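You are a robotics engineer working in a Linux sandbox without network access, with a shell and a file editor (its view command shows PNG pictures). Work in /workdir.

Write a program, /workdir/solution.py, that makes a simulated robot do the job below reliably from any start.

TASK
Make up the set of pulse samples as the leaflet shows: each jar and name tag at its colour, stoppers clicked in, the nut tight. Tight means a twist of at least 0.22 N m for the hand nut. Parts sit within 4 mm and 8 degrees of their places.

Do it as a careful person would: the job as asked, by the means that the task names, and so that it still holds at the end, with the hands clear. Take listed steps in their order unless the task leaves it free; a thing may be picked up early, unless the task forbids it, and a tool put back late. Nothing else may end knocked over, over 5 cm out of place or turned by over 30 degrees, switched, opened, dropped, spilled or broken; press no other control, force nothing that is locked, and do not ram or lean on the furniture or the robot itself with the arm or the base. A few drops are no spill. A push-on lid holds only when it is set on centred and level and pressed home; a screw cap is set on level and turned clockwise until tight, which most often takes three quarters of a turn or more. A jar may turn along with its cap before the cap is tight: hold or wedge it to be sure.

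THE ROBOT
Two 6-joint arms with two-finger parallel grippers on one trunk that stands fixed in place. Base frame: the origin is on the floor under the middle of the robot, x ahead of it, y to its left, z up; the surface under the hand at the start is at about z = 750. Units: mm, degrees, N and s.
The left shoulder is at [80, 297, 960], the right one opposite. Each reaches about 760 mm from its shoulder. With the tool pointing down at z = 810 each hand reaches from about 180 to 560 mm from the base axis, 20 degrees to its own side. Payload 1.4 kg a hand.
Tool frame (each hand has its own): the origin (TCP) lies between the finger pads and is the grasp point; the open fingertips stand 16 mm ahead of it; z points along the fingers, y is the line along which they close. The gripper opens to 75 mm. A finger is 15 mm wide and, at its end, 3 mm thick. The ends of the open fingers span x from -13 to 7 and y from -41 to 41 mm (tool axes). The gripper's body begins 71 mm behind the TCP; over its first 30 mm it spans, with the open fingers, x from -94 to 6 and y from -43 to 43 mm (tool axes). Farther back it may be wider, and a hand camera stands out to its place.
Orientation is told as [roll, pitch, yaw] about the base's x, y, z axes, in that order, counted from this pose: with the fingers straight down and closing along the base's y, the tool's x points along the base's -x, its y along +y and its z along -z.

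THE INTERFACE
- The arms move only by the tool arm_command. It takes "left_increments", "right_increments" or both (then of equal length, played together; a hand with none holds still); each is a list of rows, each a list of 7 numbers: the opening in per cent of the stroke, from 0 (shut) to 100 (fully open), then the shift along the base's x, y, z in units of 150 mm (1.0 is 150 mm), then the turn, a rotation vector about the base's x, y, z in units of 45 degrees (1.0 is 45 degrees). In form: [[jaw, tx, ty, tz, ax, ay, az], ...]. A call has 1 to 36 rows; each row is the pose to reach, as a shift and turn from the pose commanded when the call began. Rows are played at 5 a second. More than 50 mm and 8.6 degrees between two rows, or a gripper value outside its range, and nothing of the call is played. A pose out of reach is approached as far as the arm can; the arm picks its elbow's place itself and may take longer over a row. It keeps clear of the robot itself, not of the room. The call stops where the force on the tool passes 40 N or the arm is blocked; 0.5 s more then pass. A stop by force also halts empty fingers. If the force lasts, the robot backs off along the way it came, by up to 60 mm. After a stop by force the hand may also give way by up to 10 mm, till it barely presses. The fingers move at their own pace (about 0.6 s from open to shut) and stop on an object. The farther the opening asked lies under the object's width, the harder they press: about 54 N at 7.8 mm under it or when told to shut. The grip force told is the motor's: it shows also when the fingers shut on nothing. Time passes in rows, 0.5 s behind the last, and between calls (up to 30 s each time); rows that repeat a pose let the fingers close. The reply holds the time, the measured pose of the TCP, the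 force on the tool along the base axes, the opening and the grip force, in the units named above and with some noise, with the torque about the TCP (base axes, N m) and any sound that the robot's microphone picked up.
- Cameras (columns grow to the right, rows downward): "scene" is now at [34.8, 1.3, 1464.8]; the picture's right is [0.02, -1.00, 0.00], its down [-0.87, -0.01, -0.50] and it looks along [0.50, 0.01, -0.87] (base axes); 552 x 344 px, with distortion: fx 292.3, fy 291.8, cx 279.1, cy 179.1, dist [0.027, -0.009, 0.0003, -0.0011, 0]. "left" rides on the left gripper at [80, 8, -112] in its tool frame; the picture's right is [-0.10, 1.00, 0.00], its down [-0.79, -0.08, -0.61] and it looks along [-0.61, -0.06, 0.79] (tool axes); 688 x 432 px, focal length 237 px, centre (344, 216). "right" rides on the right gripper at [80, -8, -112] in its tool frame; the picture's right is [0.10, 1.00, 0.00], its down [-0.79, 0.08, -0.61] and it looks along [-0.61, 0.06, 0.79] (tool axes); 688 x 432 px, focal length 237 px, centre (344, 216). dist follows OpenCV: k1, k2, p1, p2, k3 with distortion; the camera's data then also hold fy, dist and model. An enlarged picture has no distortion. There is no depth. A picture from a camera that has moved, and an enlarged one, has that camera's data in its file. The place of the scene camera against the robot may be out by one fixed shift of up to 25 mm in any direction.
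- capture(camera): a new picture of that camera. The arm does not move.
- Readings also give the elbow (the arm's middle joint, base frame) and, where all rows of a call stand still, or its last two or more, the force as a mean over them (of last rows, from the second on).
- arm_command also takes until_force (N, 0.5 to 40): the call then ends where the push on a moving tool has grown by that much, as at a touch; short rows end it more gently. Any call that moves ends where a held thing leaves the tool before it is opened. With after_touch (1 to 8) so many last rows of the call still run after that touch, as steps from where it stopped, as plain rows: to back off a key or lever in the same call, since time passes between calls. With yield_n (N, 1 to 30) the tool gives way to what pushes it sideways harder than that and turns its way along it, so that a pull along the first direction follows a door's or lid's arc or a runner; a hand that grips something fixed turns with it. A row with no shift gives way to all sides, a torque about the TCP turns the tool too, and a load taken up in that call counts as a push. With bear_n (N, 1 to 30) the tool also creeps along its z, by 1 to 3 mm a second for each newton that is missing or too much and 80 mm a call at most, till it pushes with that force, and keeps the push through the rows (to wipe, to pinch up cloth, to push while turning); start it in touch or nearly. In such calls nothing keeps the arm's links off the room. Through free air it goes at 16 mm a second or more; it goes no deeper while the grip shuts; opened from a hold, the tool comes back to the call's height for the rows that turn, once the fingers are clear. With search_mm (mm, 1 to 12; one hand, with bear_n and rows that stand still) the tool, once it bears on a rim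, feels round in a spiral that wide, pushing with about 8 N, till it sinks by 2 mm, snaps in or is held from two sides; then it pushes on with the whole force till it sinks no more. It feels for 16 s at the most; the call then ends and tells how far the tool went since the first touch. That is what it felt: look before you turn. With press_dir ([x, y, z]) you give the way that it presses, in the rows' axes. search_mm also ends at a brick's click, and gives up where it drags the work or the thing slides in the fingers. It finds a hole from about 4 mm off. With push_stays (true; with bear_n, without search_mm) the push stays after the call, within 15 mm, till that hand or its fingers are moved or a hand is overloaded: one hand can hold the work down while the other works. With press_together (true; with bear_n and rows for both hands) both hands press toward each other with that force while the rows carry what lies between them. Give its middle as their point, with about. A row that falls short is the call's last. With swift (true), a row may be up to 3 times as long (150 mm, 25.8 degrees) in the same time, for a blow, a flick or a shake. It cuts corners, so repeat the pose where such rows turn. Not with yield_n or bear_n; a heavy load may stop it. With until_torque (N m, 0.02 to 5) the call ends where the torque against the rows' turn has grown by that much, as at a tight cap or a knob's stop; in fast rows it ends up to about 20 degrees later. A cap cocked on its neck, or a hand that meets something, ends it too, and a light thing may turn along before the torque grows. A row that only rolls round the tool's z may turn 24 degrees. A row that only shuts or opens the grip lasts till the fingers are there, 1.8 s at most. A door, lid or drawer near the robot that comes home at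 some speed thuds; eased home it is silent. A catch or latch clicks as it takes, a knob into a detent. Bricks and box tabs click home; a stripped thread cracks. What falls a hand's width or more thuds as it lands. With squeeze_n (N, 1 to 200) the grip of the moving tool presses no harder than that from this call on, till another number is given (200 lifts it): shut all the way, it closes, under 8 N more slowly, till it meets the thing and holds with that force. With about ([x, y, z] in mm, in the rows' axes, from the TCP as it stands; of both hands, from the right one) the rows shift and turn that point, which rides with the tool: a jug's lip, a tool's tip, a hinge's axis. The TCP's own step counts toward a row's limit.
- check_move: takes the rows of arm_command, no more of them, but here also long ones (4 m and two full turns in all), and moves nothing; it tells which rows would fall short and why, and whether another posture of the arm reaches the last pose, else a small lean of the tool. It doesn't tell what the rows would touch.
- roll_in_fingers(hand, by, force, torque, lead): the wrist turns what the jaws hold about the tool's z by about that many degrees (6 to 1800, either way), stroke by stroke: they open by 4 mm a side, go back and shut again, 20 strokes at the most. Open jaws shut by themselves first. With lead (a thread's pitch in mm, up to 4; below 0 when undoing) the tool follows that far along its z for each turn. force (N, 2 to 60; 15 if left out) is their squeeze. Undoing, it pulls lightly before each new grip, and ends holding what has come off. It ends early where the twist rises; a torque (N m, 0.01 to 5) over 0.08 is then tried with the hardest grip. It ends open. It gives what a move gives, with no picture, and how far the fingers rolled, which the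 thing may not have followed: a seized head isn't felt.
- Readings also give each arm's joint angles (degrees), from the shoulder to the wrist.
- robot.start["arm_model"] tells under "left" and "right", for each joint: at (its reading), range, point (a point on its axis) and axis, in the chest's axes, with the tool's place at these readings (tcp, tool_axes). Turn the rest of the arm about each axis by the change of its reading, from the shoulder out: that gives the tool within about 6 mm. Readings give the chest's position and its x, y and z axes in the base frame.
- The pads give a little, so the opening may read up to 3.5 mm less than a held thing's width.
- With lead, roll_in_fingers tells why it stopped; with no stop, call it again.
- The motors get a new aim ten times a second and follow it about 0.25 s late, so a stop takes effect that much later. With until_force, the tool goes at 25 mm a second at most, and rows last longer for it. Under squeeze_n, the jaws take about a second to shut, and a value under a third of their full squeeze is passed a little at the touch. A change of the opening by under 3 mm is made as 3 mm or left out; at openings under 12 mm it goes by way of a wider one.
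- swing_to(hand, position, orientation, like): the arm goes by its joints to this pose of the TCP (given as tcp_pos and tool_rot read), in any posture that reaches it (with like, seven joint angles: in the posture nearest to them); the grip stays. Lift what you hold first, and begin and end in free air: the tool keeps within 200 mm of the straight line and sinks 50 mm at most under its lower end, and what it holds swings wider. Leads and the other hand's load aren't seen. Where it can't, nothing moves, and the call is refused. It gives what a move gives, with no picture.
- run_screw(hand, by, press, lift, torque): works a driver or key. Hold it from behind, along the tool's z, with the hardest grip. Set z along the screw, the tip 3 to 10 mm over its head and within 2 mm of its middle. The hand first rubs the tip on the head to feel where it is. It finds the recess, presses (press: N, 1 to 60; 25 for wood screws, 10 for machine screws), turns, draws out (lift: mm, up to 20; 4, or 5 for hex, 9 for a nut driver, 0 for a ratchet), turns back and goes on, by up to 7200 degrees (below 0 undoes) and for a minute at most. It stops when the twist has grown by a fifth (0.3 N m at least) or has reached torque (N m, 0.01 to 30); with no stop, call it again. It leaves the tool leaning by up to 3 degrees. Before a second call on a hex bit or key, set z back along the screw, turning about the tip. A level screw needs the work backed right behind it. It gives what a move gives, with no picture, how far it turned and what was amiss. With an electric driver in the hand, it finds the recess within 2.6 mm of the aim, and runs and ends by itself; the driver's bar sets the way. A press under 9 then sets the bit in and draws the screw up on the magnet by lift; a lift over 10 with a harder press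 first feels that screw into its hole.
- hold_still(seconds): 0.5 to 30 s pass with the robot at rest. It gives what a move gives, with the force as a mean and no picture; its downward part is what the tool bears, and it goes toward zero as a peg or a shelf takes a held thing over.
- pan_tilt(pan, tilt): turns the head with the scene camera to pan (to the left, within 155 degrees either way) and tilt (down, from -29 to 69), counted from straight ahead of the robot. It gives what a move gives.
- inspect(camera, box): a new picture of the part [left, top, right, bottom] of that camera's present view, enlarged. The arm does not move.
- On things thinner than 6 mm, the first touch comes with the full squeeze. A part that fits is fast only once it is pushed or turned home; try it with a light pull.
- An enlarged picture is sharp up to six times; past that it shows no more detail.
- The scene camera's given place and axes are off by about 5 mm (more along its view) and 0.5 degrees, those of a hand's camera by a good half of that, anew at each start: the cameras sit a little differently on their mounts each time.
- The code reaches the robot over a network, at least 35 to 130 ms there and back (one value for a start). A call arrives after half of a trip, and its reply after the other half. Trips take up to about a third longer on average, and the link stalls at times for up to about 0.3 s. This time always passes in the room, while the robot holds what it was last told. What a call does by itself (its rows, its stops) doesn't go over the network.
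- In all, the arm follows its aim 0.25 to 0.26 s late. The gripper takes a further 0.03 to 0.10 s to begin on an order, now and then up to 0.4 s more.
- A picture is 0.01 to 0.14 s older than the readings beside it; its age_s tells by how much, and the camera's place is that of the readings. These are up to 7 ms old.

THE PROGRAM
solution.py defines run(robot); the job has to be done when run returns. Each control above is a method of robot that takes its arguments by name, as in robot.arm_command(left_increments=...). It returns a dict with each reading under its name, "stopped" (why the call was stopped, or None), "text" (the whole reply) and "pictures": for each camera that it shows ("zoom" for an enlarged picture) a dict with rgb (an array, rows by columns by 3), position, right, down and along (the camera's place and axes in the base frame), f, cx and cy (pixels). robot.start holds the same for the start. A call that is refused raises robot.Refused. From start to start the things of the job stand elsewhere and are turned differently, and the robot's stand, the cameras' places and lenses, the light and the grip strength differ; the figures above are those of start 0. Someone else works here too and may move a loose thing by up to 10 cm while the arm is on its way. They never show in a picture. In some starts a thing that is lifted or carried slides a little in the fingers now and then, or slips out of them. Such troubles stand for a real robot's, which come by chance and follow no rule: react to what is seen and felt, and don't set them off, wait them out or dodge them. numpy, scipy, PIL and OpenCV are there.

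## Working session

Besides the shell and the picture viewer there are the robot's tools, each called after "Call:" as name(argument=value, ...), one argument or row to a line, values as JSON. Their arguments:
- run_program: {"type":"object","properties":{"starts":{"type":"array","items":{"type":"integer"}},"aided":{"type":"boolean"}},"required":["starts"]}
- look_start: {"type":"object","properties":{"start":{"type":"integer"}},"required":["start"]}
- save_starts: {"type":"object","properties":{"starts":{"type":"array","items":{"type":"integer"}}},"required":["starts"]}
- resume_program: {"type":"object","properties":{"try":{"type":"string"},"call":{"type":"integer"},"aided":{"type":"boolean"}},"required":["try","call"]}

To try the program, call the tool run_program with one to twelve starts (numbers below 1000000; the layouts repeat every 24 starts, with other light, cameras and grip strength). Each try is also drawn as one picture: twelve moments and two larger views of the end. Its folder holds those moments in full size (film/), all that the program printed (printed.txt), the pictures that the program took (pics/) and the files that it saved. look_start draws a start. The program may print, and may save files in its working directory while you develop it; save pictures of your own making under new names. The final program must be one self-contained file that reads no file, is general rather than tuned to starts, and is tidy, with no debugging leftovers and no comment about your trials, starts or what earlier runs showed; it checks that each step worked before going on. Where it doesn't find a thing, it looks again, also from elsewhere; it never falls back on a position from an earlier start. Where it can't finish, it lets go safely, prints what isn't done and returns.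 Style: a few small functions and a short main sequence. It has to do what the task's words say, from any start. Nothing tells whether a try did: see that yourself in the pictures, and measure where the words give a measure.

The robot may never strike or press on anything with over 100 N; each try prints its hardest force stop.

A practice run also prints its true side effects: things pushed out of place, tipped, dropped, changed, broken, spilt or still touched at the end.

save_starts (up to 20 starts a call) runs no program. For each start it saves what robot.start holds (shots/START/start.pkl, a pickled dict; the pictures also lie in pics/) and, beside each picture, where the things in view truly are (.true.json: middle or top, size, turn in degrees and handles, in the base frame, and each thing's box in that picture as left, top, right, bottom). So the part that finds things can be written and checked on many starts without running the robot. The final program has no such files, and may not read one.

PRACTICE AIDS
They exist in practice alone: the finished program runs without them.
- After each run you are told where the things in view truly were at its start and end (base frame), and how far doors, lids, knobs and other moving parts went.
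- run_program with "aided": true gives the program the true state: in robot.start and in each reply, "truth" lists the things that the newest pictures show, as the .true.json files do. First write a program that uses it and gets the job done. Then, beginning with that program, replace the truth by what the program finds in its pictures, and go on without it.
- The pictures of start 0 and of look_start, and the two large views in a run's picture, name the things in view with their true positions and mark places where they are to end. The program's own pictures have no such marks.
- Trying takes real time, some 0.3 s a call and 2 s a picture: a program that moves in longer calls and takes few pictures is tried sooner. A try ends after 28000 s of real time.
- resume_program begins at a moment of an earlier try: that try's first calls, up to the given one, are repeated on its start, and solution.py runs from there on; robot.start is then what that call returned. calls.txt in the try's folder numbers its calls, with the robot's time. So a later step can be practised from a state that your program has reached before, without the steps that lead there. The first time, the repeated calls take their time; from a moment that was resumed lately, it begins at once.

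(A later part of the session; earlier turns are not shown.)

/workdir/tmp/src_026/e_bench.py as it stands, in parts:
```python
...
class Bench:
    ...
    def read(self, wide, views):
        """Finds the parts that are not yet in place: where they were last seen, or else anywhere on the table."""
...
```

```bash
cd /workdir; sed -n 1290,1703p tmp/cand_060.py
```

```text
            for where in (goal, start):
                if cost < limit:
                    more, turned = stance(arm, part, grip, where, solids, points)
                    cost, ends = cost + more, [turned] + ends
            if cost < limit:
                limit, best = cost, (cost, arm, grip, *ends)
    return best


def free_spot(bench, x, y):
    """The roomy place on the table that is nearest to a point."""
    spots = table_grid(TABLE, 4.0)[bench.free(60)]
    return at(*spots[np.linalg.norm(spots[:, :2] - (x, y), axis=1).argmin()])


def rests(bench, part):
    """Places where a part may be set down between two holds."""
    if isinstance(part, Tag):
        slots = [bench.tray @ tag.home for tag in bench.tags]
        return [slot for slot in slots if distances(bench.solids(), raised(slot, 20)[None, :3, 3]).min() > 3]
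    if isinstance(part, FallenJar):
        spot = free_spot(bench, 350, np.copysign(350, part.pose[1, 3]))
        return [spot @ at(z=part.foot, yaw=yaw * DEG) for yaw in range(0, 360, 30)]
    return [free_spot(bench, 300, 0), free_spot(bench, 330, np.clip(part.pose[1, 3], -150, 150))] if part.round else []


def plan(bench, part):
    """The next carry for a part: to its place or, where that is awkward, to a rest on the way; None if there is none.

    The place for a fallen jar is one on the table, upright.
    """
    goal = bench.tray @ part.home
    if isinstance(part, FallenJar):
        goal = free_spot(bench, 480, np.copysign(430, part.pose[1, 3])) @ inverse(part.lie)
    best = best_carry(bench, part, part.pose, goal)
    limit = best[0] - RELAY_COST if best else np.inf
    for rest in rests(bench, part) if limit > 0 else []:
        if np.linalg.norm(gap(rest, part.pose)[:2]) > 50 and np.linalg.norm(gap(rest, goal)[:3]) > 5:
            first = best_carry(bench, part, part.pose, rest, limit)
            second = first and best_carry(bench, part, rest, goal, limit - first[0])
            if second:
                limit, best = first[0] + second[0], first
    return best and best[1:]


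# ---------------------------------------------------------------- carrying

def headroom(start, goal, points, solids):
    """The height at which the tool, with these points, clears what stands under its way between two poses."""
    step, level = gap(start, goal) * [1, 1, 0, 1, 1, 1], TABLE
    for share in np.linspace(0, 1, int(np.linalg.norm(step[:2]) / 15 + np.linalg.norm(step[3:]) / 0.15) + 2):
        spots = apply(moved(start, share * step), points)
        tops = np.where(distances(solids, spots * [1, 1, 0]) < 14, solids[:, -1], TABLE)
        level = max(level, start[2, 3] + (np.where(tops > 900, TABLE, tops).max(1) - spots[:, 2]).max() + 26)
    return level


def travel(bench, arm, goal, opening=0.0):
    """Takes the tool up, across and down to a pose, no higher than the things under its way call for."""
    for other in bench.arms:
        if other is not arm:
            other.park()
    if arm.parked:
        with suppress(bench.robot.Refused):
            arm.fly(arm.nearest(raised(goal, 950 - goal[2, 3]), 55))
    points, solids, stops = gripper_points(max(opening, arm.width))[::2], bench.solids(), [arm.tool(), goal]
    if arm.part:
        points, solids = np.r_[points, apply(arm.held, arm.part.underside())], bench.solids(arm.part)
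    change, level = arm.solve(goal)[0] - arm.joints, min(stop[2, 3] for stop in stops)
    if abs(change[5] - change[0]) > 140 * DEG:  # the short way round may lead beyond the wrist's range
        halfway = arm.tool(arm.joints + change / 2)
        stops.insert(1, raised(halfway, TABLE - halfway[2, 3]))
    level = max(level, *(headroom(*leg, points, solids) for leg in zip(stops, stops[1:])))
    ways = [arm.nearest(raised(stop, level - stop[2, 3])) for stop in stops if level > stop[2, 3] + 2]
    arm.jaw = arm.jaw if arm.part else min(opening / 0.75, 100)
    arm.move(*ways, goal)


def close_up(bench, arm, point, zoom, *subjects):
    """An enlarged picture from a hand camera, which knows what may stand before these parts."""
    view = arm.look(point, zoom)
    view.mind(bench.solids(*subjects), point)
    return view


def sight(bench, arm, part, where, reach):
    """Where the hand camera sees a standing part, within reach of where it is thought to be."""
    view = close_up(bench, arm, apply(where, (0, 0, part.height / 2)), part.zoom, part)
    seen, share = part.spot(view, where, reach)
    if share < part.plain:
        raise Trouble(f"the {part.name} is not where it was")
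    if seen[:3, 1] @ where[:3, 1] < np.cos(12 * DEG):
        part.pose = seen
        raise Rethink
    return seen


def check_hold(arm, view):
    """Measures the held part's pose in the tool's frame anew, allowing for a slide between the fingers."""
    part, guess, pads = arm.part, view.tool @ arm.held, view.tool @ at(z=PAD)
    yaw, seen, share = 0.01 if part.round else 3, guess, 0.0
    if part.steady:
        seen, share = part.locate(view, guess, (0.5, 0.5, 0.5, 0.4, 0.1, yaw), guess[None], held=True)
        ray = (guess[:3, 3] - view.eye) / np.linalg.norm(guess[:3, 3] - view.eye)
        seen[:3, 3] -= ray * (ray @ gap(guess, seen)[:3])
    if share < 0.7:
        turns = [(0, turn * DEG, 0) for turn in span(15, 3)]
        poses = around(pads, span(12, 2), (0,), range(-12, part.slide + 1, 2), turns) @ inverse(pads) @ guess
        slid, more = part.locate(view, guess, (3, 1, part.slide / 4, 1, 3, yaw), poses, held=True)
        if more > share + 0.1:
            seen, share = slid, more
    if share < 0.45 or not arm.loaded():
        raise Trouble(f"the {part.name} is not in the hand")
    arm.held = inverse(view.tool) @ seen


def close_in(arm, goal, over):
    """Lines the tool up at a height over a pose and takes it down there."""
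    above = withdrawn(goal, over)
    for _ in range(3):
        if np.linalg.norm(gap(arm.tool(), above)[:2]) > 3:
            arm.move(above, pace=10, hold=2)
    arm.move(withdrawn(goal, 1.5), pace=8)
    arm.trim(goal, 2)


def take_hold(bench, arm, part, grip, start):
    """Lowers the open fingers round a part and shuts them; returns where the part was seen."""
    over = part.height + 12 - apply(grip, (6, 0, 16))[2]
    travel(bench, arm, withdrawn(start @ grip, over), part.width + 2 * part.play)
    try:
        start = part.pose = sight(bench, arm, part, start, 12)
    except Trouble:
        bench.missed.append((part, start[:2, 3]))
        raise
    for _ in range(3):
        close_in(arm, start @ grip, over - 4)
        arm.descend(start @ grip, part.leeway)
        with suppress(Trouble):  # at this range the part may be hidden
            seen = sight(bench, arm, part, start, 6)
            if np.linalg.norm(gap(start, seen)[:2]) < 7:
                start = part.pose = seen
        arm.descend(start @ grip, part.leeway + 0.7)
        if np.linalg.norm(gap(start @ grip, arm.tool())[:2]) < 5 and arm.over(start @ grip) < part.leeway + 2:
            shut(arm, part)
            return start
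        arm.move(withdrawn(arm.tool(), over - arm.over(start @ grip)), pace=8, hold=2)
    raise Trouble(f"the fingers do not get down round the {part.name}")


def shut(arm, part):
    arm.open_to(0)
    if not -5 < arm.width - part.width < 3.5:
        raise Trouble(f"the fingers have not got the {part.name} (opening {arm.width} mm)")


def pick(bench, arm, part, grip, start):
    """Takes hold of a part and lifts it clear."""
    start = take_hold(bench, arm, part, grip, start)
    arm.part, arm.held = part, inverse(arm.tool()) @ start
    arm.held[1, 3] -= apply(arm.held, apply(grip, (0, 0, PAD)))[1]
    arm.move(raised(arm.tool(), 22), pace=7, hold=0)
    before = arm.held
    if part is bench.bar or arm.width < part.width - 5:
        check_hold(arm, arm.look())
    if part is bench.bar and np.linalg.norm(gap(before, arm.held)[3:]) > 3.5 * DEG:
        raise Trouble("the bar tips in the fingers")


def take_aim(bench, arm, goal):
    """Looks at the held part and at its place in one picture, and returns where that place is seen."""
    part = arm.part
    jar = bench.jars[bench.stoppers.index(part)] if part in bench.stoppers else None
    middle = apply(arm.tool() @ arm.held, np.array([0, 0, -5]) - np.array(part.stand_off) / 2)
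    view = close_up(bench, arm, middle, part.aim_zoom, part, jar)
    check_hold(arm, view)
    if not bench.on_tray(goal):
        return goal
    tray, _, count = fit(view, TRAY, bench.tray, (3, 3, 1, 0.15, 0.15, 0.5), (12, 8, 5, 3, 2))
    if count < 20:
        raise Trouble("the tray is not where it was")
    goal = tray @ inverse(bench.tray) @ goal
    if jar:
        guess = raised(goal, -53)
        seen, share = jar.locate(view, guess, (2, 2, 0.02, 0.1, 0.1, 0.01), around(guess, span(2, 1), span(2, 1)))
        if share > 0.45:
            goal = at(*gap(guess, seen)[:3]) @ goal
    return goal


def hover(arm, mouth):
    """The tool's pose from which the shoulder alone takes the held part down to a pose."""
    joints = arm.solve(mouth @ inverse(arm.held))[0]
    return arm.tool(joints - 8 * arm.dip(joints)[0])


def enter(arm, mouth):
    """Lines the held part up with the mouth of its place and lowers it, rocking it on the rim; True if it went in."""
    arm.trim(mouth, 0.6, angle=3 if arm.part.round else 0.5)
    depth = max(3, arm.part.entry / 6)
    arm.sink(arm.over(mouth) + 2 * depth)
    command = arm.aim + (arm.bearing(arm.joints, 2) - arm.bearing(arm.joints)) * arm.WRIST
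    heights = [np.inf] * 3
    while -depth < arm.over(mouth) < max(heights[-3:]) - 1 and len(heights) < 9:
        heights.append(arm.over(mouth))
        arm.rock(command, 3.5, 24)
        command = command + arm.nudge(arm.miss(mouth)) + arm.dip(arm.joints)[0]
    return arm.over(mouth) < -depth


def seat(arm, goal, within):
    """Lowers the held part onto its seat, rocking it where it sticks; True if it got there."""
    for depth in (3, 6, 9):
        path = arm.route([raised(goal, -depth) @ inverse(arm.held)], 4)
        arm.follow(path, free=False)
        if arm.over(goal) > within:
            arm.rock(np.where(arm.WRIST, arm.bearing(path[-1]), arm.aim), 2.5, 14)
        if arm.over(goal) < within:
            return True
    return False


def click(arm):
    """Presses the held stopper harder and harder; True once it is heard to snap in."""
    for force in (14, 20, 26, 32):
        if "snap" not in arm.heard:
            arm.press(force)
    return "snap" in arm.heard


def let_go(arm, part):
    """Opens the fingers round a part and lifts them clear of it."""
    arm.part, arm.held = None, np.eye(4)
    arm.open_to(part.width + 2 * part.play)
    arm.move(arm.nearest(withdrawn(arm.tool(), part.height + 12 - part.waist)), pace=9, hold=2)


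def put(bench, arm, goal):
    """Carries the held part to a pose and works it into its seat there; returns where that seat is seen."""
    part = arm.part
    entry, stand_off = (part.entry, part.stand_off) if part in bench.tags or bench.on_tray(goal) else (0, (0, 0, 0))
    travel(bench, arm, hover(arm, raised(goal, entry) @ at(*stand_off)))
    for ahead, aside in ((0, 0), (0, 0), (-1.5, 0), (1.5, 0), (-3, 0), (0, 2), (0, -2)):
        aim = take_aim(bench, arm, goal)
        mouth = at(*apply(at(yaw=arm.heading(aim[:3, 3])), (ahead - part.creep, aside, entry))) @ aim
        error = gap(arm.tool(), hover(arm, mouth))
        if np.linalg.norm(error[:3]) > 6 or np.linalg.norm(error[3:5]) > 2.5 * DEG:
            arm.move(hover(arm, mouth), pace=8)
        seated = (not entry or enter(arm, mouth)) and seat(arm, aim, part.slack)
        if seated and (not (isinstance(part, Stopper) and entry) or click(arm)) or "snap" in arm.heard:
            return aim
        arm.move(raised(arm.tool(), 4 - arm.over(mouth)), hover(arm, raised(aim, entry) @ at(*stand_off)), pace=6)
    raise Trouble(f"the {part.name} does not go in")


def carry(bench, part, arm, grip, start, goal):
    """Takes a part to a pose and checks that it stands there; where that fails, the part is put back."""
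    arm.heard, part.handled = "", True
    try:
        pick(bench, arm, part, grip, start)
        part.pose = put(bench, arm, goal)
    except bench.setbacks:
        arm.failures.append((goal if arm.part else start) @ grip)
        if arm.loaded() and "snap" not in arm.heard:
            put(bench, arm, part.pose)
        raise
    finally:
        part.done = "snap" in arm.heard
        let_go(arm, part)
    if isinstance(part, FallenJar) and goal[2, 2] < 0.5:
        part, upright = part.jar, part.pose @ part.lie
        part.fallen, part.pose = None, at(*upright[:3, 3], arm.heading(upright[:3, 3]))
    if not part.done:
        part.pose = seen = sight(bench, arm, part, part.pose, 4 if bench.on_tray(goal) else 10)
        part.done = np.linalg.norm(gap(bench.tray @ part.home, seen)[:3]) < 7


# ---------------------------------------------------------------- tightening

def sweep(arm, grip, where):
    """The headings, in clockwise order, from which an arm can hold the nut on its post."""
    headings = arm.heading(where[:3, 3]) + np.radians(range(90, -91, -10))
    return [heading for heading in headings if strain(arm, at(*where[:3, 3], heading) @ grip) < 9]


def wind(arm, grip, where, heading, step, **options):
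    """Takes the tool round the upright axis of a pose to a heading, by step degrees a row."""
    first, path, joints = yaw_of(arm.tool() @ inverse(grip)), [], arm.joints
    for turn in np.linspace(first, heading, int(abs(heading - first) / (step * DEG)) + 2)[1:]:
        joints = arm.solve(at(*where[:3, 3], turn) @ grip, joints)[0]
        path.append(joints)
    return arm.follow(path, **options)


def wring(arm, grip, where, first):
    """Turns on in small steps from a heading; returns the wrist's twist once that is well over the one asked for."""
    for heading in first - np.radians(range(6, 60, 3)):
        twist = wind(arm, grip, where, heading, 1, free=False)[arm.name + "_wrist_torque"][2]
        if twist > 2.3 * TIGHT:
            return twist
    return None


def run_down(bench, arm, grip, first, last):
    """Turns the nut stroke by stroke; returns the twist at which it is tight on the bar."""
    nut, resisted, twist = bench.nut, False, None
    where = take_hold(bench, arm, nut, grip, at(*nut.pose[:3, 3], first))
    for _ in range(int(3600 * DEG / (first - last)) + 4):
        if resisted:
            twist, resisted = wring(arm, grip, where, first), False
        else:
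            resisted = wind(arm, grip, raised(where, -1), last, 8, free=False, until_torque=1.5 * TIGHT)["stopped"]
        where = raised(where, PITCH * (yaw_of(arm.tool() @ inverse(grip)) - first) / (360 * DEG))
        arm.open_to(nut.width + 2 * nut.play)
        wind(arm, grip, raised(where, 1), first, 8)
        view = close_up(bench, arm, apply(where, (0, 0, nut.height / 2)), nut.zoom, nut)
        seen, share = nut.locate(view, where, (0.5, 0.5, 3, 1, 1, 0.01), around(where, zs=span(4, 1)))
        if share > 0.5:
            where = raised(where, 0.6 * gap(where, seen)[2])
        nut.home = at(z=where[2, 3] - TRAY_TOP)
        if twist and where[2, 3] > TRAY_TOP + BAR_TOP + 3:
            raise Trouble("the nut jams over the bar")
        if twist:
            return twist
        shut(arm, nut)
    raise Trouble("the nut does not get tight")


def tighten(bench):
    """Screws the nut down with the arm that can turn it farthest."""
    grip = bench.nut.grip(15)
    sweeps = [(arm, sweep(arm, grip, bench.nut.pose)) for arm in bench.arms]
    arm, headings = max(sweeps, key=lambda entry: len(entry[1]))
    if len(headings) < 4:
        raise Trouble("no hand can turn the nut")
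    try:
        return run_down(bench, arm, grip, headings[0], headings[-1])
    finally:
        let_go(arm, bench.nut)


# ---------------------------------------------------------------- the job

def prepare(bench):
    """Finds the tray and the parts, and calibrates both arms."""
    bench.survey()
    tray = bench.tray
    for arm in bench.arms:
        calibrate(arm, tray)
    bench.survey()
    if np.linalg.norm(gap(tray, bench.tray)[:3]) > 4:
        raise Trouble("the tray has been moved")


def line_up(bench, parts):
    """The parts still to be fitted, the nearest round ones first; the stoppers, all alike, are dealt out likewise."""
    def remoteness(where):
        return np.inf if where is None else min(np.linalg.norm(where[:2, 3] - arm.points[0, :2]) for arm in bench.arms)

    todo = [part for part in parts if not part.done]
    if parts is bench.stoppers:
        for part, where in zip(todo[::-1], sorted((part.pose for part in todo), key=remoteness)):
            part.pose = where
    return sorted(todo, key=lambda part: remoteness(part.pose) if part.round else 0)


def fit_next(bench, parts):
    """Fits the first of these parts that a hand can get at, by way of rests where need be."""
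    if bench.lost():
        bench.look_around()
    for part in line_up(bench, parts):
        for _ in range(6):
            thing = part.fallen or part
            way = thing.pose is not None and plan(bench, thing)
            if not way:
                break
            with suppress(Rethink):
                carry(bench, thing, *way)
            if part.done:
                return
    raise Trouble("not found or not in reach: " + ", ".join(part.name for part in parts if not part.done))


def persist(bench, step, *arguments):
    """Does a step; after a failure it looks over the bench anew and tries again."""
    for attempt in range(8):
        try:
            if attempt:
                bench.survey()
            return step(bench, *arguments)
        except bench.setbacks as trouble:
            print("Setback:", trouble)
    raise Trouble("too many setbacks")


def assemble(bench):
    """The leaflet's steps, in their order."""
    for parts in (bench.jars, bench.stoppers, bench.tags, [bench.bar], [bench.nut]):
        while not all(part.done for part in parts):
            persist(bench, fit_next, parts)
    twist = persist(bench, tighten)
    print(f"The set is made up; the wrist read {twist:.2f} N m against the nut.")


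def run(robot):
    bench = Bench(robot)
    try:
        persist(bench, prepare)
        assemble(bench)
    except Trouble:
        print("Not done:", ", ".join([part.name for part in bench.parts if not part.done] + ["tightening the nut"]))
    for arm in bench.arms:
        with suppress(*bench.setbacks):
            arm.park()
```

```bash
cd /workdir; cp tmp/cand_060.py solution.py; cp solution.py tmp/final_060.py; python3 -c "import ast;ast.parse(open('solution.py').read());print('ok')"
```

```text
ok
```

Call:
run_program(
  starts=[328,329,330,331,332,333,334,335,336,337,338,339],
  aided=false,
)

```text
start 328: the program ran to its end; ended at 1414 s after 596 calls; force stops 0; side effects: none; picture: runs/060_start328/film.png
truly, at the start (base frame, mm): black sample jar middle [625.0, 388.0, 781.0], turned -158.0 degrees; black name tag middle [547.0, 82.0, 772.0], turned -89.0 degrees; red sample jar middle [270.0, 191.0, 781.0], turned -179.0 degrees; red name tag middle [548.0, -177.0, 772.0], turned -90.0 degrees; green sample jar middle [450.0, 352.0, 781.0], turned 145.0 degrees; green name tag middle [546.0, 148.0, 772.0], turned -89.0 degrees; yellow sample jar middle [553.0, 468.0, 781.0], turned 45.0 degrees; yellow name tag middle [545.0, 214.0, 772.0], turned -89.0 degrees; white sample jar middle [259.0, 317.0, 781.0], turned -62.0 degrees; white name tag middle [549.0, -45.0, 772.0], turned -90.0 degrees; orange sample jar middle [329.0, 461.0, 781.0], turned 61.0 degrees; orange name tag middle [548.0, -111.0, 772.0], turned -90.0 degrees; keeper bar middle [614.0, 44.0, 769.0], turned -90.0 degrees; small stopper middle [270.0, -205.0, 765.0], turned 125.0 degrees; small stopper middle [367.0, -331.0, 765.0], turned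 130.0 degrees; small stopper middle [403.0, -260.0, 765.0], turned 113.0 degrees
truly, at the end (base frame, mm): black sample jar middle [459.0, 213.0, 789.0], turned 136.0 degrees; black name tag middle [413.0, 212.0, 776.0], turned -90.0 degrees; red sample jar middle [460.0, 147.0, 789.0], turned -142.0 degrees; red name tag middle [413.0, 146.0, 776.0], turned -90.0 degrees; green sample jar middle [459.0, 80.0, 789.0], turned 65.0 degrees; green name tag middle [413.0, 80.0, 776.0], turned -91.0 degrees; yellow sample jar middle [460.0, -20.0, 789.0], turned -43.0 degrees; yellow name tag middle [413.0, -19.0, 776.0], turned -90.0 degrees; white sample jar middle [458.0, -87.0, 789.0], turned 172.0 degrees; white name tag middle [413.0, -86.0, 776.0], turned -90.0 degrees; orange sample jar middle [458.0, -153.0, 789.0], turned -67.0 degrees; orange name tag middle [412.0, -152.0, 776.0], turned -90.0 degrees; keeper bar middle [458.0, 30.0, 829.0], turned -90.0 degrees; small stopper middle [458.0, -153.0, 826.0], turned 77.0 degrees; small stopper middle [458.0, -87.0, 826.0], turned 164.0 degrees; small stopper middle [460.0, -20.0, 826.0], turned 141.0 degrees
The set is made up; the wrist read 0.57 N m against the nut.

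start 329: the program ran to its end; ended at 1472 s after 610 calls; force stops 0; side effects: none; picture: runs/060_start329/film.png
truly, at the start (base frame, mm): black sample jar middle [540.0, 369.0, 781.0], turned -179.0 degrees; black name tag middle [554.0, 36.0, 772.0], turned -84.0 degrees; red sample jar middle [274.0, 146.0, 781.0], turned 158.0 degrees; red name tag middle [539.0, -239.0, 772.0], turned -90.0 degrees; green sample jar middle [536.0, 265.0, 781.0], turned -69.0 degrees; green name tag middle [546.0, 102.0, 772.0], turned -84.0 degrees; yellow sample jar middle [380.0, 498.0, 781.0], turned 140.0 degrees; yellow name tag middle [539.0, 167.0, 772.0], turned -84.0 degrees; white sample jar middle [362.0, 291.0, 781.0], turned -168.0 degrees; white name tag middle [538.0, -107.0, 772.0], turned -90.0 degrees; orange sample jar middle [389.0, 418.0, 781.0], turned -76.0 degrees; orange name tag middle [539.0, -173.0, 772.0], turned -90.0 degrees; keeper bar middle [652.0, 6.0, 769.0], turned -94.0 degrees; small stopper middle [377.0, -309.0, 765.0], turned -37.0 degrees; small stopper middle [321.0, -432.0, 765.0], turned 179.0 degrees; small stopper middle [447.0, -350.0, 765.0], turned 85.0 degrees
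truly, at the end (base frame, mm): black sample jar middle [461.0, 161.0, 789.0], turned 108.0 degrees; black name tag middle [415.0, 162.0, 776.0], turned -90.0 degrees; red sample jar middle [461.0, 95.0, 789.0], turned -163.0 degrees; red name tag middle [415.0, 96.0, 776.0], turned -90.0 degrees; green sample jar middle [461.0, 29.0, 789.0], turned -143.0 degrees; green name tag middle [414.0, 30.0, 776.0], turned -90.0 degrees; yellow sample jar middle [459.0, -70.0, 789.0], turned 49.0 degrees; yellow name tag middle [415.0, -70.0, 776.0], turned -90.0 degrees; white sample jar middle [461.0, -137.0, 789.0], turned 145.0 degrees; white name tag middle [415.0, -137.0, 776.0], turned -90.0 degrees; orange sample jar middle [460.0, -203.0, 789.0], turned 160.0 degrees; orange name tag middle [414.0, -203.0, 776.0], turned -90.0 degrees; keeper bar middle [459.0, -21.0, 829.0], turned -90.0 degrees; small stopper middle [461.0, -137.0, 826.0], turned -12.0 degrees; small stopper middle [460.0, -203.0, 826.0], turned -125.0 degrees; small stopper middle [459.0, -70.0, 826.0], turned 122.0 degrees
Setback: the hand nut is not where it was
The set is made up; the wrist read 0.57 N m against the nut.

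start 330: the program ran to its end; ended at 1441 s after 605 calls; force stops 0; side effects: none; picture: runs/060_start330/film.png
truly, at the start (base frame, mm): black sample jar middle [497.0, 335.0, 781.0], turned 177.0 degrees; black name tag middle [533.0, 83.0, 772.0], turned -93.0 degrees; red sample jar middle [242.0, 134.0, 781.0], turned 40.0 degrees; red name tag middle [540.0, -206.0, 772.0], turned -91.0 degrees; green sample jar middle [394.0, 258.0, 781.0], turned 0.0 degrees; green name tag middle [537.0, 149.0, 772.0], turned -93.0 degrees; yellow sample jar middle [528.0, 425.0, 781.0], turned -25.0 degrees; yellow name tag middle [540.0, 215.0, 772.0], turned -93.0 degrees; white sample jar middle [429.0, 328.0, 781.0], turned -175.0 degrees; white name tag middle [542.0, -74.0, 772.0], turned -91.0 degrees; orange sample jar middle [290.0, 296.0, 781.0], turned 83.0 degrees; orange name tag middle [541.0, -140.0, 772.0], turned -91.0 degrees; keeper bar middle [622.0, 9.0, 769.0], turned -91.0 degrees; small stopper middle [275.0, -316.0, 765.0], turned -12.0 degrees; small stopper middle [548.0, -453.0, 765.0], turned 16.0 degrees; small stopper middle [413.0, -414.0, 765.0], turned 154.0 degrees
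truly, at the end (base frame, mm): black sample jar middle [463.0, 162.0, 789.0], turned 169.0 degrees; black name tag middle [415.0, 162.0, 776.0], turned -90.0 degrees; red sample jar middle [461.0, 96.0, 789.0], turned 88.0 degrees; red name tag middle [416.0, 96.0, 776.0], turned -90.0 degrees; green sample jar middle [461.0, 30.0, 789.0], turned -73.0 degrees; green name tag middle [415.0, 30.0, 776.0], turned -90.0 degrees; yellow sample jar middle [460.0, -70.0, 789.0], turned -101.0 degrees; yellow name tag middle [415.0, -69.0, 776.0], turned -90.0 degrees; white sample jar middle [461.0, -136.0, 789.0], turned 133.0 degrees; white name tag middle [415.0, -136.0, 776.0], turned -91.0 degrees; orange sample jar middle [460.0, -203.0, 789.0], turned 53.0 degrees; orange name tag middle [415.0, -201.0, 776.0], turned -90.0 degrees; keeper bar middle [460.0, -19.0, 829.0], turned -90.0 degrees; small stopper middle [460.0, -203.0, 826.0], turned 66.0 degrees; small stopper middle [461.0, 96.0, 826.0], turned 78.0 degrees; small stopper middle [461.0, -136.0, 826.0], turned -166.0 degrees
Setback: the orange jar is not where it was
The set is made up; the wrist read 0.52 N m against the nut.

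start 331: the program ran to its end; ended at 1506 s after 622 calls; force stops 0; side effects: none; picture: runs/060_start331/film.png
truly, at the start (base frame, mm): black sample jar middle [529.0, 431.0, 781.0], turned -168.0 degrees; black name tag middle [543.0, 84.0, 772.0], turned -92.0 degrees; red sample jar middle [312.0, 232.0, 781.0], turned 180.0 degrees; red name tag middle [549.0, -182.0, 772.0], turned -87.0 degrees; green sample jar middle [556.0, 336.0, 781.0], turned -163.0 degrees; green name tag middle [546.0, 150.0, 772.0], turned -92.0 degrees; yellow sample jar middle [516.0, 540.0, 781.0], turned -140.0 degrees; yellow name tag middle [548.0, 216.0, 772.0], turned -92.0 degrees; white sample jar middle [367.0, 308.0, 781.0], turned -101.0 degrees; white name tag middle [543.0, -50.0, 772.0], turned -87.0 degrees; orange sample jar middle [379.0, 394.0, 781.0], turned -180.0 degrees; orange name tag middle [546.0, -116.0, 772.0], turned -87.0 degrees; keeper bar middle [630.0, 34.0, 769.0], turned -85.0 degrees; small stopper middle [270.0, -176.0, 765.0], turned -9.0 degrees; small stopper middle [366.0, -301.0, 765.0], turned -21.0 degrees; small stopper middle [622.0, -254.0, 765.0], turned -27.0 degrees
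truly, at the end (base frame, mm): black sample jar middle [458.0, 213.0, 789.0], turned 107.0 degrees; black name tag middle [412.0, 212.0, 776.0], turned -90.0 degrees; red sample jar middle [459.0, 146.0, 789.0], turned 173.0 degrees; red name tag middle [413.0, 147.0, 776.0], turned -90.0 degrees; green sample jar middle [459.0, 80.0, 789.0], turned 119.0 degrees; green name tag middle [412.0, 81.0, 776.0], turned -90.0 degrees; yellow sample jar middle [458.0, -20.0, 789.0], turned 124.0 degrees; yellow name tag middle [412.0, -19.0, 776.0], turned -90.0 degrees; white sample jar middle [458.0, -86.0, 789.0], turned -147.0 degrees; white name tag middle [413.0, -86.0, 776.0], turned -90.0 degrees; orange sample jar middle [459.0, -152.0, 789.0], turned 66.0 degrees; orange name tag middle [412.0, -151.0, 776.0], turned -90.0 degrees; keeper bar middle [459.0, 30.0, 829.0], turned -89.0 degrees; small stopper middle [459.0, -152.0, 826.0], turned -49.0 degrees; small stopper middle [458.0, -86.0, 826.0], turned 6.0 degrees; small stopper middle [459.0, 146.0, 826.0], turned 65.0 degrees
The set is made up; the wrist read 0.53 N m against the nut.

start 332: the program ran to its end; ended at 1433 s after 571 calls; force stops 0; side effects: none; picture: runs/060_start332/film.png
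truly, at the start (base frame, mm): black sample jar middle [496.0, 410.0, 781.0], turned -81.0 degrees; black name tag middle [533.0, 20.0, 772.0], turned -96.0 degrees; red sample jar middle [241.0, 204.0, 781.0], turned -76.0 degrees; red name tag middle [557.0, -249.0, 772.0], turned -84.0 degrees; green sample jar middle [386.0, 249.0, 781.0], turned 176.0 degrees; green name tag middle [540.0, 85.0, 772.0], turned -96.0 degrees; yellow sample jar middle [556.0, 508.0, 781.0], turned -139.0 degrees; yellow name tag middle [548.0, 151.0, 772.0], turned -96.0 degrees; white sample jar middle [475.0, 300.0, 781.0], turned 158.0 degrees; white name tag middle [543.0, -118.0, 772.0], turned -84.0 degrees; orange sample jar middle [302.0, 349.0, 781.0], turned 59.0 degrees; orange name tag middle [550.0, -184.0, 772.0], turned -84.0 degrees; keeper bar middle [632.0, -41.0, 769.0], turned -92.0 degrees; small stopper middle [438.0, -410.0, 765.0], turned -12.0 degrees; small stopper middle [430.0, -539.0, 765.0], turned 79.0 degrees; small stopper middle [406.0, -339.0, 765.0], turned 86.0 degrees
truly, at the end (base frame, mm): black sample jar middle [461.0, 161.0, 789.0], turned -160.0 degrees; black name tag middle [415.0, 163.0, 776.0], turned -91.0 degrees; red sample jar middle [460.0, 96.0, 789.0], turned -31.0 degrees; red name tag middle [415.0, 96.0, 776.0], turned -90.0 degrees; green sample jar middle [460.0, 30.0, 789.0], turned 104.0 degrees; green name tag middle [415.0, 30.0, 776.0], turned -90.0 degrees; yellow sample jar middle [461.0, -71.0, 789.0], turned 141.0 degrees; yellow name tag middle [415.0, -69.0, 776.0], turned -90.0 degrees; white sample jar middle [461.0, -137.0, 789.0], turned 111.0 degrees; white name tag middle [414.0, -136.0, 776.0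], turned -91.0 degrees; orange sample jar middle [460.0, -202.0, 789.0], turned -41.0 degrees; orange name tag middle [414.0, -202.0, 776.0], turned -90.0 degrees; keeper bar middle [461.0, -21.0, 829.0], turned -90.0 degrees; small stopper middle [461.0, -137.0, 826.0], turned 27.0 degrees; small stopper middle [461.0, -71.0, 826.0], turned 142.0 degrees; small stopper middle [460.0, -202.0, 826.0], turned 106.0 degrees
The set is made up; the wrist read 0.51 N m against the nut.

start 333: the program ran to its end; ended at 1432 s after 627 calls; force stops 0; side effects: none; picture: runs/060_start333/film.png
truly, at the start (base frame, mm): black sample jar middle [530.0, 330.0, 781.0], turned 132.0 degrees; black name tag middle [557.0, -31.0, 772.0], turned -88.0 degrees; red sample jar middle [308.0, 272.0, 781.0], turned -17.0 degrees; red name tag middle [547.0, -257.0, 772.0], turned -89.0 degrees; green sample jar middle [380.0, 211.0, 781.0], turned 4.0 degrees; green name tag middle [555.0, 35.0, 772.0], turned -88.0 degrees; yellow sample jar middle [609.0, 402.0, 781.0], turned -60.0 degrees; yellow name tag middle [553.0, 101.0, 772.0], turned -88.0 degrees; white sample jar middle [452.0, 299.0, 781.0], turned -169.0 degrees; white name tag middle [546.0, -125.0, 772.0], turned -89.0 degrees; orange sample jar middle [423.0, 411.0, 781.0], turned -95.0 degrees; orange name tag middle [546.0, -191.0, 772.0], turned -89.0 degrees; keeper bar middle [620.0, -88.0, 769.0], turned -91.0 degrees; small stopper middle [544.0, -390.0, 765.0], turned -49.0 degrees; small stopper middle [301.0, -410.0, 765.0], turned -68.0 degrees; small stopper middle [418.0, -403.0, 765.0], turned 35.0 degrees
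truly, at the end (base frame, mm): black sample jar middle [461.0, 112.0, 789.0], turned 57.0 degrees; black name tag middle [415.0, 112.0, 776.0], turned -90.0 degrees; red sample jar middle [461.0, 46.0, 789.0], turned 1.0 degrees; red name tag middle [415.0, 46.0, 776.0], turned -90.0 degrees; green sample jar middle [461.0, -20.0, 789.0], turned -50.0 degrees; green name tag middle [414.0, -19.0, 776.0], turned -90.0 degrees; yellow sample jar middle [461.0, -119.0, 789.0], turned -118.0 degrees; yellow name tag middle [414.0, -119.0, 776.0], turned -90.0 degrees; white sample jar middle [460.0, -185.0, 789.0], turned 136.0 degrees; white name tag middle [414.0, -185.0, 776.0], turned -90.0 degrees; orange sample jar middle [460.0, -252.0, 789.0], turned 152.0 degrees; orange name tag middle [414.0, -251.0, 776.0], turned -90.0 degrees; keeper bar middle [461.0, -69.0, 829.0], turned -90.0 degrees; small stopper middle [461.0, -20.0, 826.0], turned -2.0 degrees; small stopper middle [460.0, -252.0, 826.0], turned -5.0 degrees; small stopper middle [460.0, -185.0, 826.0], turned 69.0 degrees
Setback: a move of the right arm fell short: stopped in row 1 (right hand): the held thing left the tool; the commanded pose is now the measured one
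The set is made up; the wrist read 0.51 N m against the nut.

start 334: the program ran to its end; ended at 1477 s after 608 calls; force stops 0; side effects: none; picture: runs/060_start334/film.png
truly, at the start (base frame, mm): black sample jar middle [599.0, 353.0, 781.0], turned 162.0 degrees; black name tag middle [554.0, 136.0, 772.0], turned -86.0 degrees; red sample jar middle [359.0, 389.0, 781.0], turned -162.0 degrees; red name tag middle [543.0, -127.0, 772.0], turned -85.0 degrees; green sample jar middle [471.0, 348.0, 781.0], turned 172.0 degrees; green name tag middle [550.0, 202.0, 772.0], turned -86.0 degrees; yellow sample jar middle [513.0, 527.0, 781.0], turned -162.0 degrees; yellow name tag middle [546.0, 268.0, 772.0], turned -86.0 degrees; white sample jar middle [451.0, 431.0, 781.0], turned -115.0 degrees; white name tag middle [532.0, 5.0, 772.0], turned -85.0 degrees; orange sample jar middle [343.0, 506.0, 781.0], turned -154.0 degrees; orange name tag middle [538.0, -61.0, 772.0], turned -85.0 degrees; keeper bar middle [646.0, 96.0, 769.0], turned -86.0 degrees; small stopper middle [325.0, -262.0, 765.0], turned 41.0 degrees; small stopper middle [404.0, -279.0, 765.0], turned 168.0 degrees; small stopper middle [412.0, -203.0, 765.0], turned -120.0 degrees
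truly, at the end (base frame, mm): black sample jar middle [461.0, 262.0, 789.0], turned 151.0 degrees; black name tag middle [414.0, 262.0, 776.0], turned -90.0 degrees; red sample jar middle [459.0, 196.0, 789.0], turned 167.0 degrees; red name tag middle [414.0, 196.0, 776.0], turned -90.0 degrees; green sample jar middle [459.0, 130.0, 789.0], turned 81.0 degrees; green name tag middle [414.0, 130.0, 776.0], turned -89.0 degrees; yellow sample jar middle [460.0, 29.0, 789.0], turned 92.0 degrees; yellow name tag middle [414.0, 29.0, 776.0], turned -90.0 degrees; white sample jar middle [458.0, -36.0, 789.0], turned 155.0 degrees; white name tag middle [414.0, -36.0, 776.0], turned -90.0 degrees; orange sample jar middle [459.0, -103.0, 789.0], turned 126.0 degrees; orange name tag middle [413.0, -103.0, 776.0], turned -90.0 degrees; keeper bar middle [460.0, 79.0, 829.0], turned -90.0 degrees; small stopper middle [459.0, -103.0, 826.0], turned 43.0 degrees; small stopper middle [460.0, 29.0, 826.0], turned -156.0 degrees; small stopper middle [459.0, 130.0, 826.0], turned -89.0 degrees
The set is made up; the wrist read 0.51 N m against the nut.

start 335: the program ran to its end; ended at 1446 s after 614 calls; force stops 0; side effects: none; picture: runs/060_start335/film.png
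truly, at the start (base frame, mm): black sample jar middle [521.0, 387.0, 781.0], turned 150.0 degrees; black name tag middle [549.0, 73.0, 772.0], turned -85.0 degrees; red sample jar middle [295.0, 348.0, 781.0], turned -138.0 degrees; red name tag middle [553.0, -173.0, 772.0], turned -83.0 degrees; green sample jar middle [508.0, 298.0, 781.0], turned -171.0 degrees; green name tag middle [544.0, 139.0, 772.0], turned -85.0 degrees; yellow sample jar middle [554.0, 515.0, 781.0], turned -152.0 degrees; yellow name tag middle [538.0, 205.0, 772.0], turned -85.0 degrees; white sample jar middle [414.0, 382.0, 781.0], turned -174.0 degrees; white name tag middle [536.0, -42.0, 772.0], turned -83.0 degrees; orange sample jar middle [413.0, 554.0, 781.0], turned 118.0 degrees; orange name tag middle [544.0, -107.0, 772.0], turned -83.0 degrees; keeper bar middle [619.0, 29.0, 769.0], turned -90.0 degrees; small stopper middle [351.0, -142.0, 765.0], turned 150.0 degrees; small stopper middle [302.0, -391.0, 765.0], turned 104.0 degrees; small stopper middle [409.0, -241.0, 765.0], turned 172.0 degrees
truly, at the end (base frame, mm): black sample jar middle [460.0, 213.0, 789.0], turned -174.0 degrees; black name tag middle [414.0, 212.0, 776.0], turned -91.0 degrees; red sample jar middle [459.0, 146.0, 789.0], turned 145.0 degrees; red name tag middle [414.0, 146.0, 776.0], turned -90.0 degrees; green sample jar middle [461.0, 80.0, 789.0], turned 115.0 degrees; green name tag middle [414.0, 80.0, 776.0], turned -90.0 degrees; yellow sample jar middle [460.0, -20.0, 789.0], turned 115.0 degrees; yellow name tag middle [414.0, -20.0, 776.0], turned -90.0 degrees; white sample jar middle [459.0, -86.0, 789.0], turned 130.0 degrees; white name tag middle [413.0, -87.0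, 776.0], turned -90.0 degrees; orange sample jar middle [459.0, -152.0, 789.0], turned -18.0 degrees; orange name tag middle [413.0, -153.0, 776.0], turned -90.0 degrees; keeper bar middle [460.0, 31.0, 829.0], turned -90.0 degrees; small stopper middle [460.0, -20.0, 826.0], turned 157.0 degrees; small stopper middle [459.0, -152.0, 826.0], turned 175.0 degrees; small stopper middle [461.0, 80.0, 826.0], turned -153.0 degrees
The set is made up; the wrist read 0.52 N m against the nut.

start 336: the program ran to its end; ended at 1436 s after 619 calls; force stops 0; side effects: none; picture: runs/060_start336/film.png
truly, at the start (base frame, mm): black sample jar middle [562.0, 396.0, 781.0], turned -13.0 degrees; black name tag middle [535.0, 73.0, 772.0], turned -100.0 degrees; red sample jar middle [294.0, 300.0, 781.0], turned 163.0 degrees; red name tag middle [543.0, -168.0, 772.0], turned -86.0 degrees; green sample jar middle [560.0, 317.0, 781.0], turned -130.0 degrees; green name tag middle [546.0, 138.0, 772.0], turned -100.0 degrees; yellow sample jar middle [604.0, 558.0, 781.0], turned 9.0 degrees; yellow name tag middle [557.0, 203.0, 772.0], turned -100.0 degrees; white sample jar middle [454.0, 320.0, 781.0], turned -173.0 degrees; white name tag middle [533.0, -36.0, 772.0], turned -86.0 degrees; orange sample jar middle [395.0, 412.0, 781.0], turned -101.0 degrees; orange name tag middle [538.0, -102.0, 772.0], turned -86.0 degrees; keeper bar middle [621.0, 18.0, 769.0], turned -90.0 degrees; small stopper middle [404.0, -270.0, 765.0], turned 65.0 degrees; small stopper middle [408.0, -339.0, 765.0], turned 80.0 degrees; small stopper middle [481.0, -323.0, 765.0], turned 33.0 degrees
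truly, at the end (base frame, mm): black sample jar middle [460.0, 213.0, 789.0], turned -22.0 degrees; black name tag middle [414.0, 212.0, 776.0], turned -90.0 degrees; red sample jar middle [460.0, 146.0, 789.0], turned 98.0 degrees; red name tag middle [414.0, 146.0, 776.0], turned -90.0 degrees; green sample jar middle [460.0, 80.0, 789.0], turned 154.0 degrees; green name tag middle [414.0, 80.0, 776.0], turned -90.0 degrees; yellow sample jar middle [460.0, -21.0, 789.0], turned -101.0 degrees; yellow name tag middle [413.0, -20.0, 776.0], turned -90.0 degrees; white sample jar middle [459.0, -85.0, 789.0], turned 126.0 degrees; white name tag middle [414.0, -86.0, 776.0], turned -90.0 degrees; orange sample jar middle [459.0, -153.0, 789.0], turned 158.0 degrees; orange name tag middle [413.0, -152.0, 776.0], turned -90.0 degrees; keeper bar middle [460.0, 30.0, 829.0], turned -90.0 degrees; small stopper middle [459.0, -153.0, 826.0], turned 81.0 degrees; small stopper middle [459.0, -85.0, 826.0], turned 115.0 degrees; small stopper middle [460.0, -21.0, 826.0], turned 72.0 degrees
Setback: a move of the left arm fell short: stopped in row 7 (left hand): the held thing left the tool; the commanded pose is now the measured one
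The set is made up; the wrist read 0.62 N m against the nut.

start 337: the program ran to its end; ended at 1564 s after 663 calls; force stops 0; side effects: none; picture: runs/060_start337/film.png
truly, at the start (base frame, mm): black sample jar middle [431.0, 472.0, 781.0], turned -164.0 degrees; black name tag middle [539.0, 151.0, 772.0], turned -92.0 degrees; red sample jar middle [314.0, 271.0, 781.0], turned -141.0 degrees; red name tag middle [546.0, -96.0, 772.0], turned -89.0 degrees; green sample jar middle [464.0, 398.0, 781.0], turned -153.0 degrees; green name tag middle [542.0, 217.0, 772.0], turned -92.0 degrees; yellow sample jar middle [599.0, 534.0, 781.0], turned 170.0 degrees; yellow name tag middle [544.0, 283.0, 772.0], turned -92.0 degrees; white sample jar middle [326.0, 441.0, 781.0], turned -118.0 degrees; white name tag middle [545.0, 36.0, 772.0], turned -89.0 degrees; orange sample jar middle [290.0, 527.0, 781.0], turned -27.0 degrees; orange name tag middle [545.0, -30.0, 772.0], turned -89.0 degrees; keeper bar middle [613.0, 15.0, 769.0], turned -89.0 degrees; small stopper middle [297.0, -299.0, 765.0], turned 50.0 degrees; small stopper middle [472.0, -304.0, 765.0], turned -13.0 degrees; small stopper middle [354.0, -198.0, 765.0], turned 165.0 degrees
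truly, at the end (base frame, mm): black sample jar middle [460.0, 263.0, 789.0], turned -149.0 degrees; black name tag middle [414.0, 261.0, 776.0], turned -91.0 degrees; red sample jar middle [461.0, 195.0, 789.0], turned -150.0 degrees; red name tag middle [414.0, 196.0, 776.0], turned -90.0 degrees; green sample jar middle [461.0, 129.0, 789.0], turned 110.0 degrees; green name tag middle [414.0, 130.0, 776.0], turned -90.0 degrees; yellow sample jar middle [460.0, 31.0, 789.0], turned 52.0 degrees; yellow name tag middle [414.0, 30.0, 776.0], turned -90.0 degrees; white sample jar middle [461.0, -37.0, 789.0], turned 174.0 degrees; white name tag middle [414.0, -36.0, 776.0], turned -89.0 degrees; orange sample jar middle [459.0, -102.0, 789.0], turned -132.0 degrees; orange name tag middle [414.0, -102.0, 776.0], turned -90.0 degrees; keeper bar middle [461.0, 80.0, 829.0], turned -90.0 degrees; small stopper middle [459.0, -102.0, 826.0], turned 135.0 degrees; small stopper middle [461.0, 129.0, 826.0], turned 68.0 degrees; small stopper middle [461.0, -37.0, 826.0], turned 179.0 degrees
Setback: the orange name tag is not where it was
Setback: the orange name tag is not where it was
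The set is made up; the wrist read 0.56 N m against the nut.

start 338: the program ran to its end; ended at 1473 s after 608 calls; force stops 0; side effects: none; picture: runs/060_start338/film.png
truly, at the start (base frame, mm): black sample jar middle [486.0, 386.0, 781.0], turned -95.0 degrees; black name tag middle [545.0, 86.0, 772.0], turned -90.0 degrees; red sample jar middle [344.0, 157.0, 781.0], turned -127.0 degrees; red name tag middle [559.0, -167.0, 772.0], turned -84.0 degrees; green sample jar middle [408.0, 316.0, 781.0], turned -152.0 degrees; green name tag middle [545.0, 152.0, 772.0], turned -90.0 degrees; yellow sample jar middle [415.0, 392.0, 781.0], turned 156.0 degrees; yellow name tag middle [545.0, 218.0, 772.0], turned -90.0 degrees; white sample jar middle [312.0, 387.0, 781.0], turned 34.0 degrees; white name tag middle [546.0, -35.0, 772.0], turned -84.0 degrees; orange sample jar middle [514.0, 455.0, 781.0], turned -160.0 degrees; orange name tag middle [552.0, -101.0, 772.0], turned -84.0 degrees; keeper bar middle [629.0, 19.0, 769.0], turned -88.0 degrees; small stopper middle [360.0, -326.0, 765.0], turned 166.0 degrees; small stopper middle [314.0, -449.0, 765.0], turned 53.0 degrees; small stopper middle [385.0, -248.0, 765.0], turned 76.0 degrees
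truly, at the end (base frame, mm): black sample jar middle [460.0, 211.0, 789.0], turned -168.0 degrees; black name tag middle [414.0, 212.0, 776.0], turned -90.0 degrees; red sample jar middle [461.0, 146.0, 789.0], turned -121.0 degrees; red name tag middle [414.0, 146.0, 776.0], turned -90.0 degrees; green sample jar middle [459.0, 79.0, 789.0], turned 132.0 degrees; green name tag middle [414.0, 80.0, 776.0], turned -91.0 degrees; yellow sample jar middle [460.0, -21.0, 789.0], turned 71.0 degrees; yellow name tag middle [413.0, -19.0, 776.0], turned -90.0 degrees; white sample jar middle [460.0, -86.0, 789.0], turned -60.0 degrees; white name tag middle [414.0, -86.0, 776.0], turned -90.0 degrees; orange sample jar middle [460.0, -152.0, 789.0], turned 85.0 degrees; orange name tag middle [413.0, -152.0, 776.0], turned -90.0 degrees; keeper bar middle [459.0, 30.0, 829.0], turned -90.0 degrees; small stopper middle [460.0, -86.0, 826.0], turned -161.0 degrees; small stopper middle [460.0, -152.0, 826.0], turned 120.0 degrees; small stopper middle [460.0, -21.0, 826.0], turned 101.0 degrees
The set is made up; the wrist read 0.54 N m against the nut.

start 339: the program ran to its end; ended at 1483 s after 592 calls; force stops 0; side effects: none; picture: runs/060_start339/film.png
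truly, at the start (base frame, mm): black sample jar middle [504.0, 417.0, 781.0], turned 171.0 degrees; black name tag middle [556.0, 69.0, 772.0], turned -84.0 degrees; red sample jar middle [297.0, 254.0, 781.0], turned 33.0 degrees; red name tag middle [542.0, -185.0, 772.0], turned -91.0 degrees; green sample jar middle [480.0, 343.0, 781.0], turned -167.0 degrees; green name tag middle [550.0, 135.0, 772.0], turned -84.0 degrees; yellow sample jar middle [615.0, 443.0, 781.0], turned -89.0 degrees; yellow name tag middle [543.0, 200.0, 772.0], turned -84.0 degrees; white sample jar middle [391.0, 414.0, 781.0], turned -23.0 degrees; white name tag middle [545.0, -53.0, 772.0], turned -91.0 degrees; orange sample jar middle [302.0, 422.0, 781.0], turned 147.0 degrees; orange name tag middle [544.0, -119.0, 772.0], turned -91.0 degrees; keeper bar middle [654.0, 24.0, 769.0], turned -92.0 degrees; small stopper middle [401.0, -238.0, 765.0], turned 10.0 degrees; small stopper middle [403.0, -422.0, 765.0], turned -85.0 degrees; small stopper middle [485.0, -330.0, 765.0], turned 67.0 degrees
truly, at the end (base frame, mm): black sample jar middle [460.0, 213.0, 789.0], turned -157.0 degrees; black name tag middle [414.0, 212.0, 776.0], turned -90.0 degrees; red sample jar middle [460.0, 145.0, 789.0], turned 54.0 degrees; red name tag middle [414.0, 146.0, 776.0], turned -90.0 degrees; green sample jar middle [460.0, 79.0, 789.0], turned 111.0 degrees; green name tag middle [414.0, 80.0, 776.0], turned -90.0 degrees; yellow sample jar middle [461.0, -21.0, 789.0], turned -172.0 degrees; yellow name tag middle [415.0, -20.0, 776.0], turned -90.0 degrees; white sample jar middle [459.0, -86.0, 789.0], turned -84.0 degrees; white name tag middle [414.0, -87.0, 776.0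], turned -90.0 degrees; orange sample jar middle [459.0, -152.0, 789.0], turned 24.0 degrees; orange name tag middle [414.0, -153.0, 776.0], turned -90.0 degrees; keeper bar middle [460.0, 31.0, 829.0], turned -90.0 degrees; small stopper middle [459.0, -152.0, 826.0], turned 22.0 degrees; small stopper middle [459.0, -86.0, 826.0], turned -35.0 degrees; small stopper middle [461.0, -21.0, 826.0], turned 107.0 degrees
The set is made up; the wrist read 0.58 N m against the nut.
```

```bash
cd /workdir; ls runs/060_start333 runs/060_start333/film; for s in 328 329 330 331 332 333 334 335 336 337 338 339; do echo -n "$s snaps: "; grep -c -i "snap" runs/060_start$s/calls.txt; done; head -c 1200 runs/060_start333/calls.txt; echo; grep -n "left the tool" runs/060_start333/calls.txt runs/060_start336/calls.txt | cut -c1-400
```

```text
runs/060_start333:
calls.txt
film
film.png
pics
printed.txt
solution.py

runs/060_start333/film:
00_0s.png
01_49s.png
02_88s.png
03_144s.png
04_251s.png
05_352s.png
06_555s.png
07_735s.png
08_906s.png
09_1094s.png
10_1216s.png
11_1432s.png
328 snaps: 0
329 snaps: 0
330 snaps: 0
331 snaps: 0
332 snaps: 0
333 snaps: 0
334 snaps: 0
335 snaps: 0
336 snaps: 0
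337 snaps: 0
338 snaps: 0
339 snaps: 0
1 2.1 s swing_to
2 3.6 s swing_to
3 3.8 s capture
4 3.9 s inspect
5 4.2 s capture
6 4.4 s inspect
7 4.5 s inspect
8 4.6 s inspect
9 4.7 s inspect
10 4.8 s inspect
11 4.9 s inspect
12 11.8 s swing_to
13 13.2 s arm_command
14 13.5 s inspect
15 15.3 s arm_command
16 15.4 s capture
17 19.4 s arm_command
18 19.5 s capture
19 24.2 s arm_command
20 24.3 s capture
21 28.2 s arm_command
22 28.4 s capture
23 32.5 s arm_command
24 32.6 s capture
25 37.0 s arm_command
26 37.1 s capture
27 42.3 s arm_command
28 42.4 s capture
29 45.4 s arm_command
30 45.5 s capture
31 46.7 s arm_command
32 48.8 s swing_to
33 50.8 s swing_to
34 52.2 s arm_command
35 52.3 s inspect
36 54.1 s arm_command
37 54.2 s capture
38 58.4 s arm_command
39 58.5 s capture
40 63.4 s arm_command
41 63.5 s capture
42 67.5 s arm_command
43 67.5 s capture
44 71.7 s arm_command
45 71.8 s capture
46 76.2 s arm_command
47 76.3 s capture
48 81.7 s arm_command
49 81.8 s capture
50 84.8 s arm_command
51 84.9 s capture
52 86.2 s arm_command
53 88.1 s swing_to
54 88.2 s capture
55 88.4 s inspect
56 88.5 s capture
57 88.6 s inspect
58 88.8 s inspect
59 88.8 s inspect
60 89.0 s inspect
61 89.1 s inspect
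62 89.2 s inspect
63 95.8 s swing_to
```

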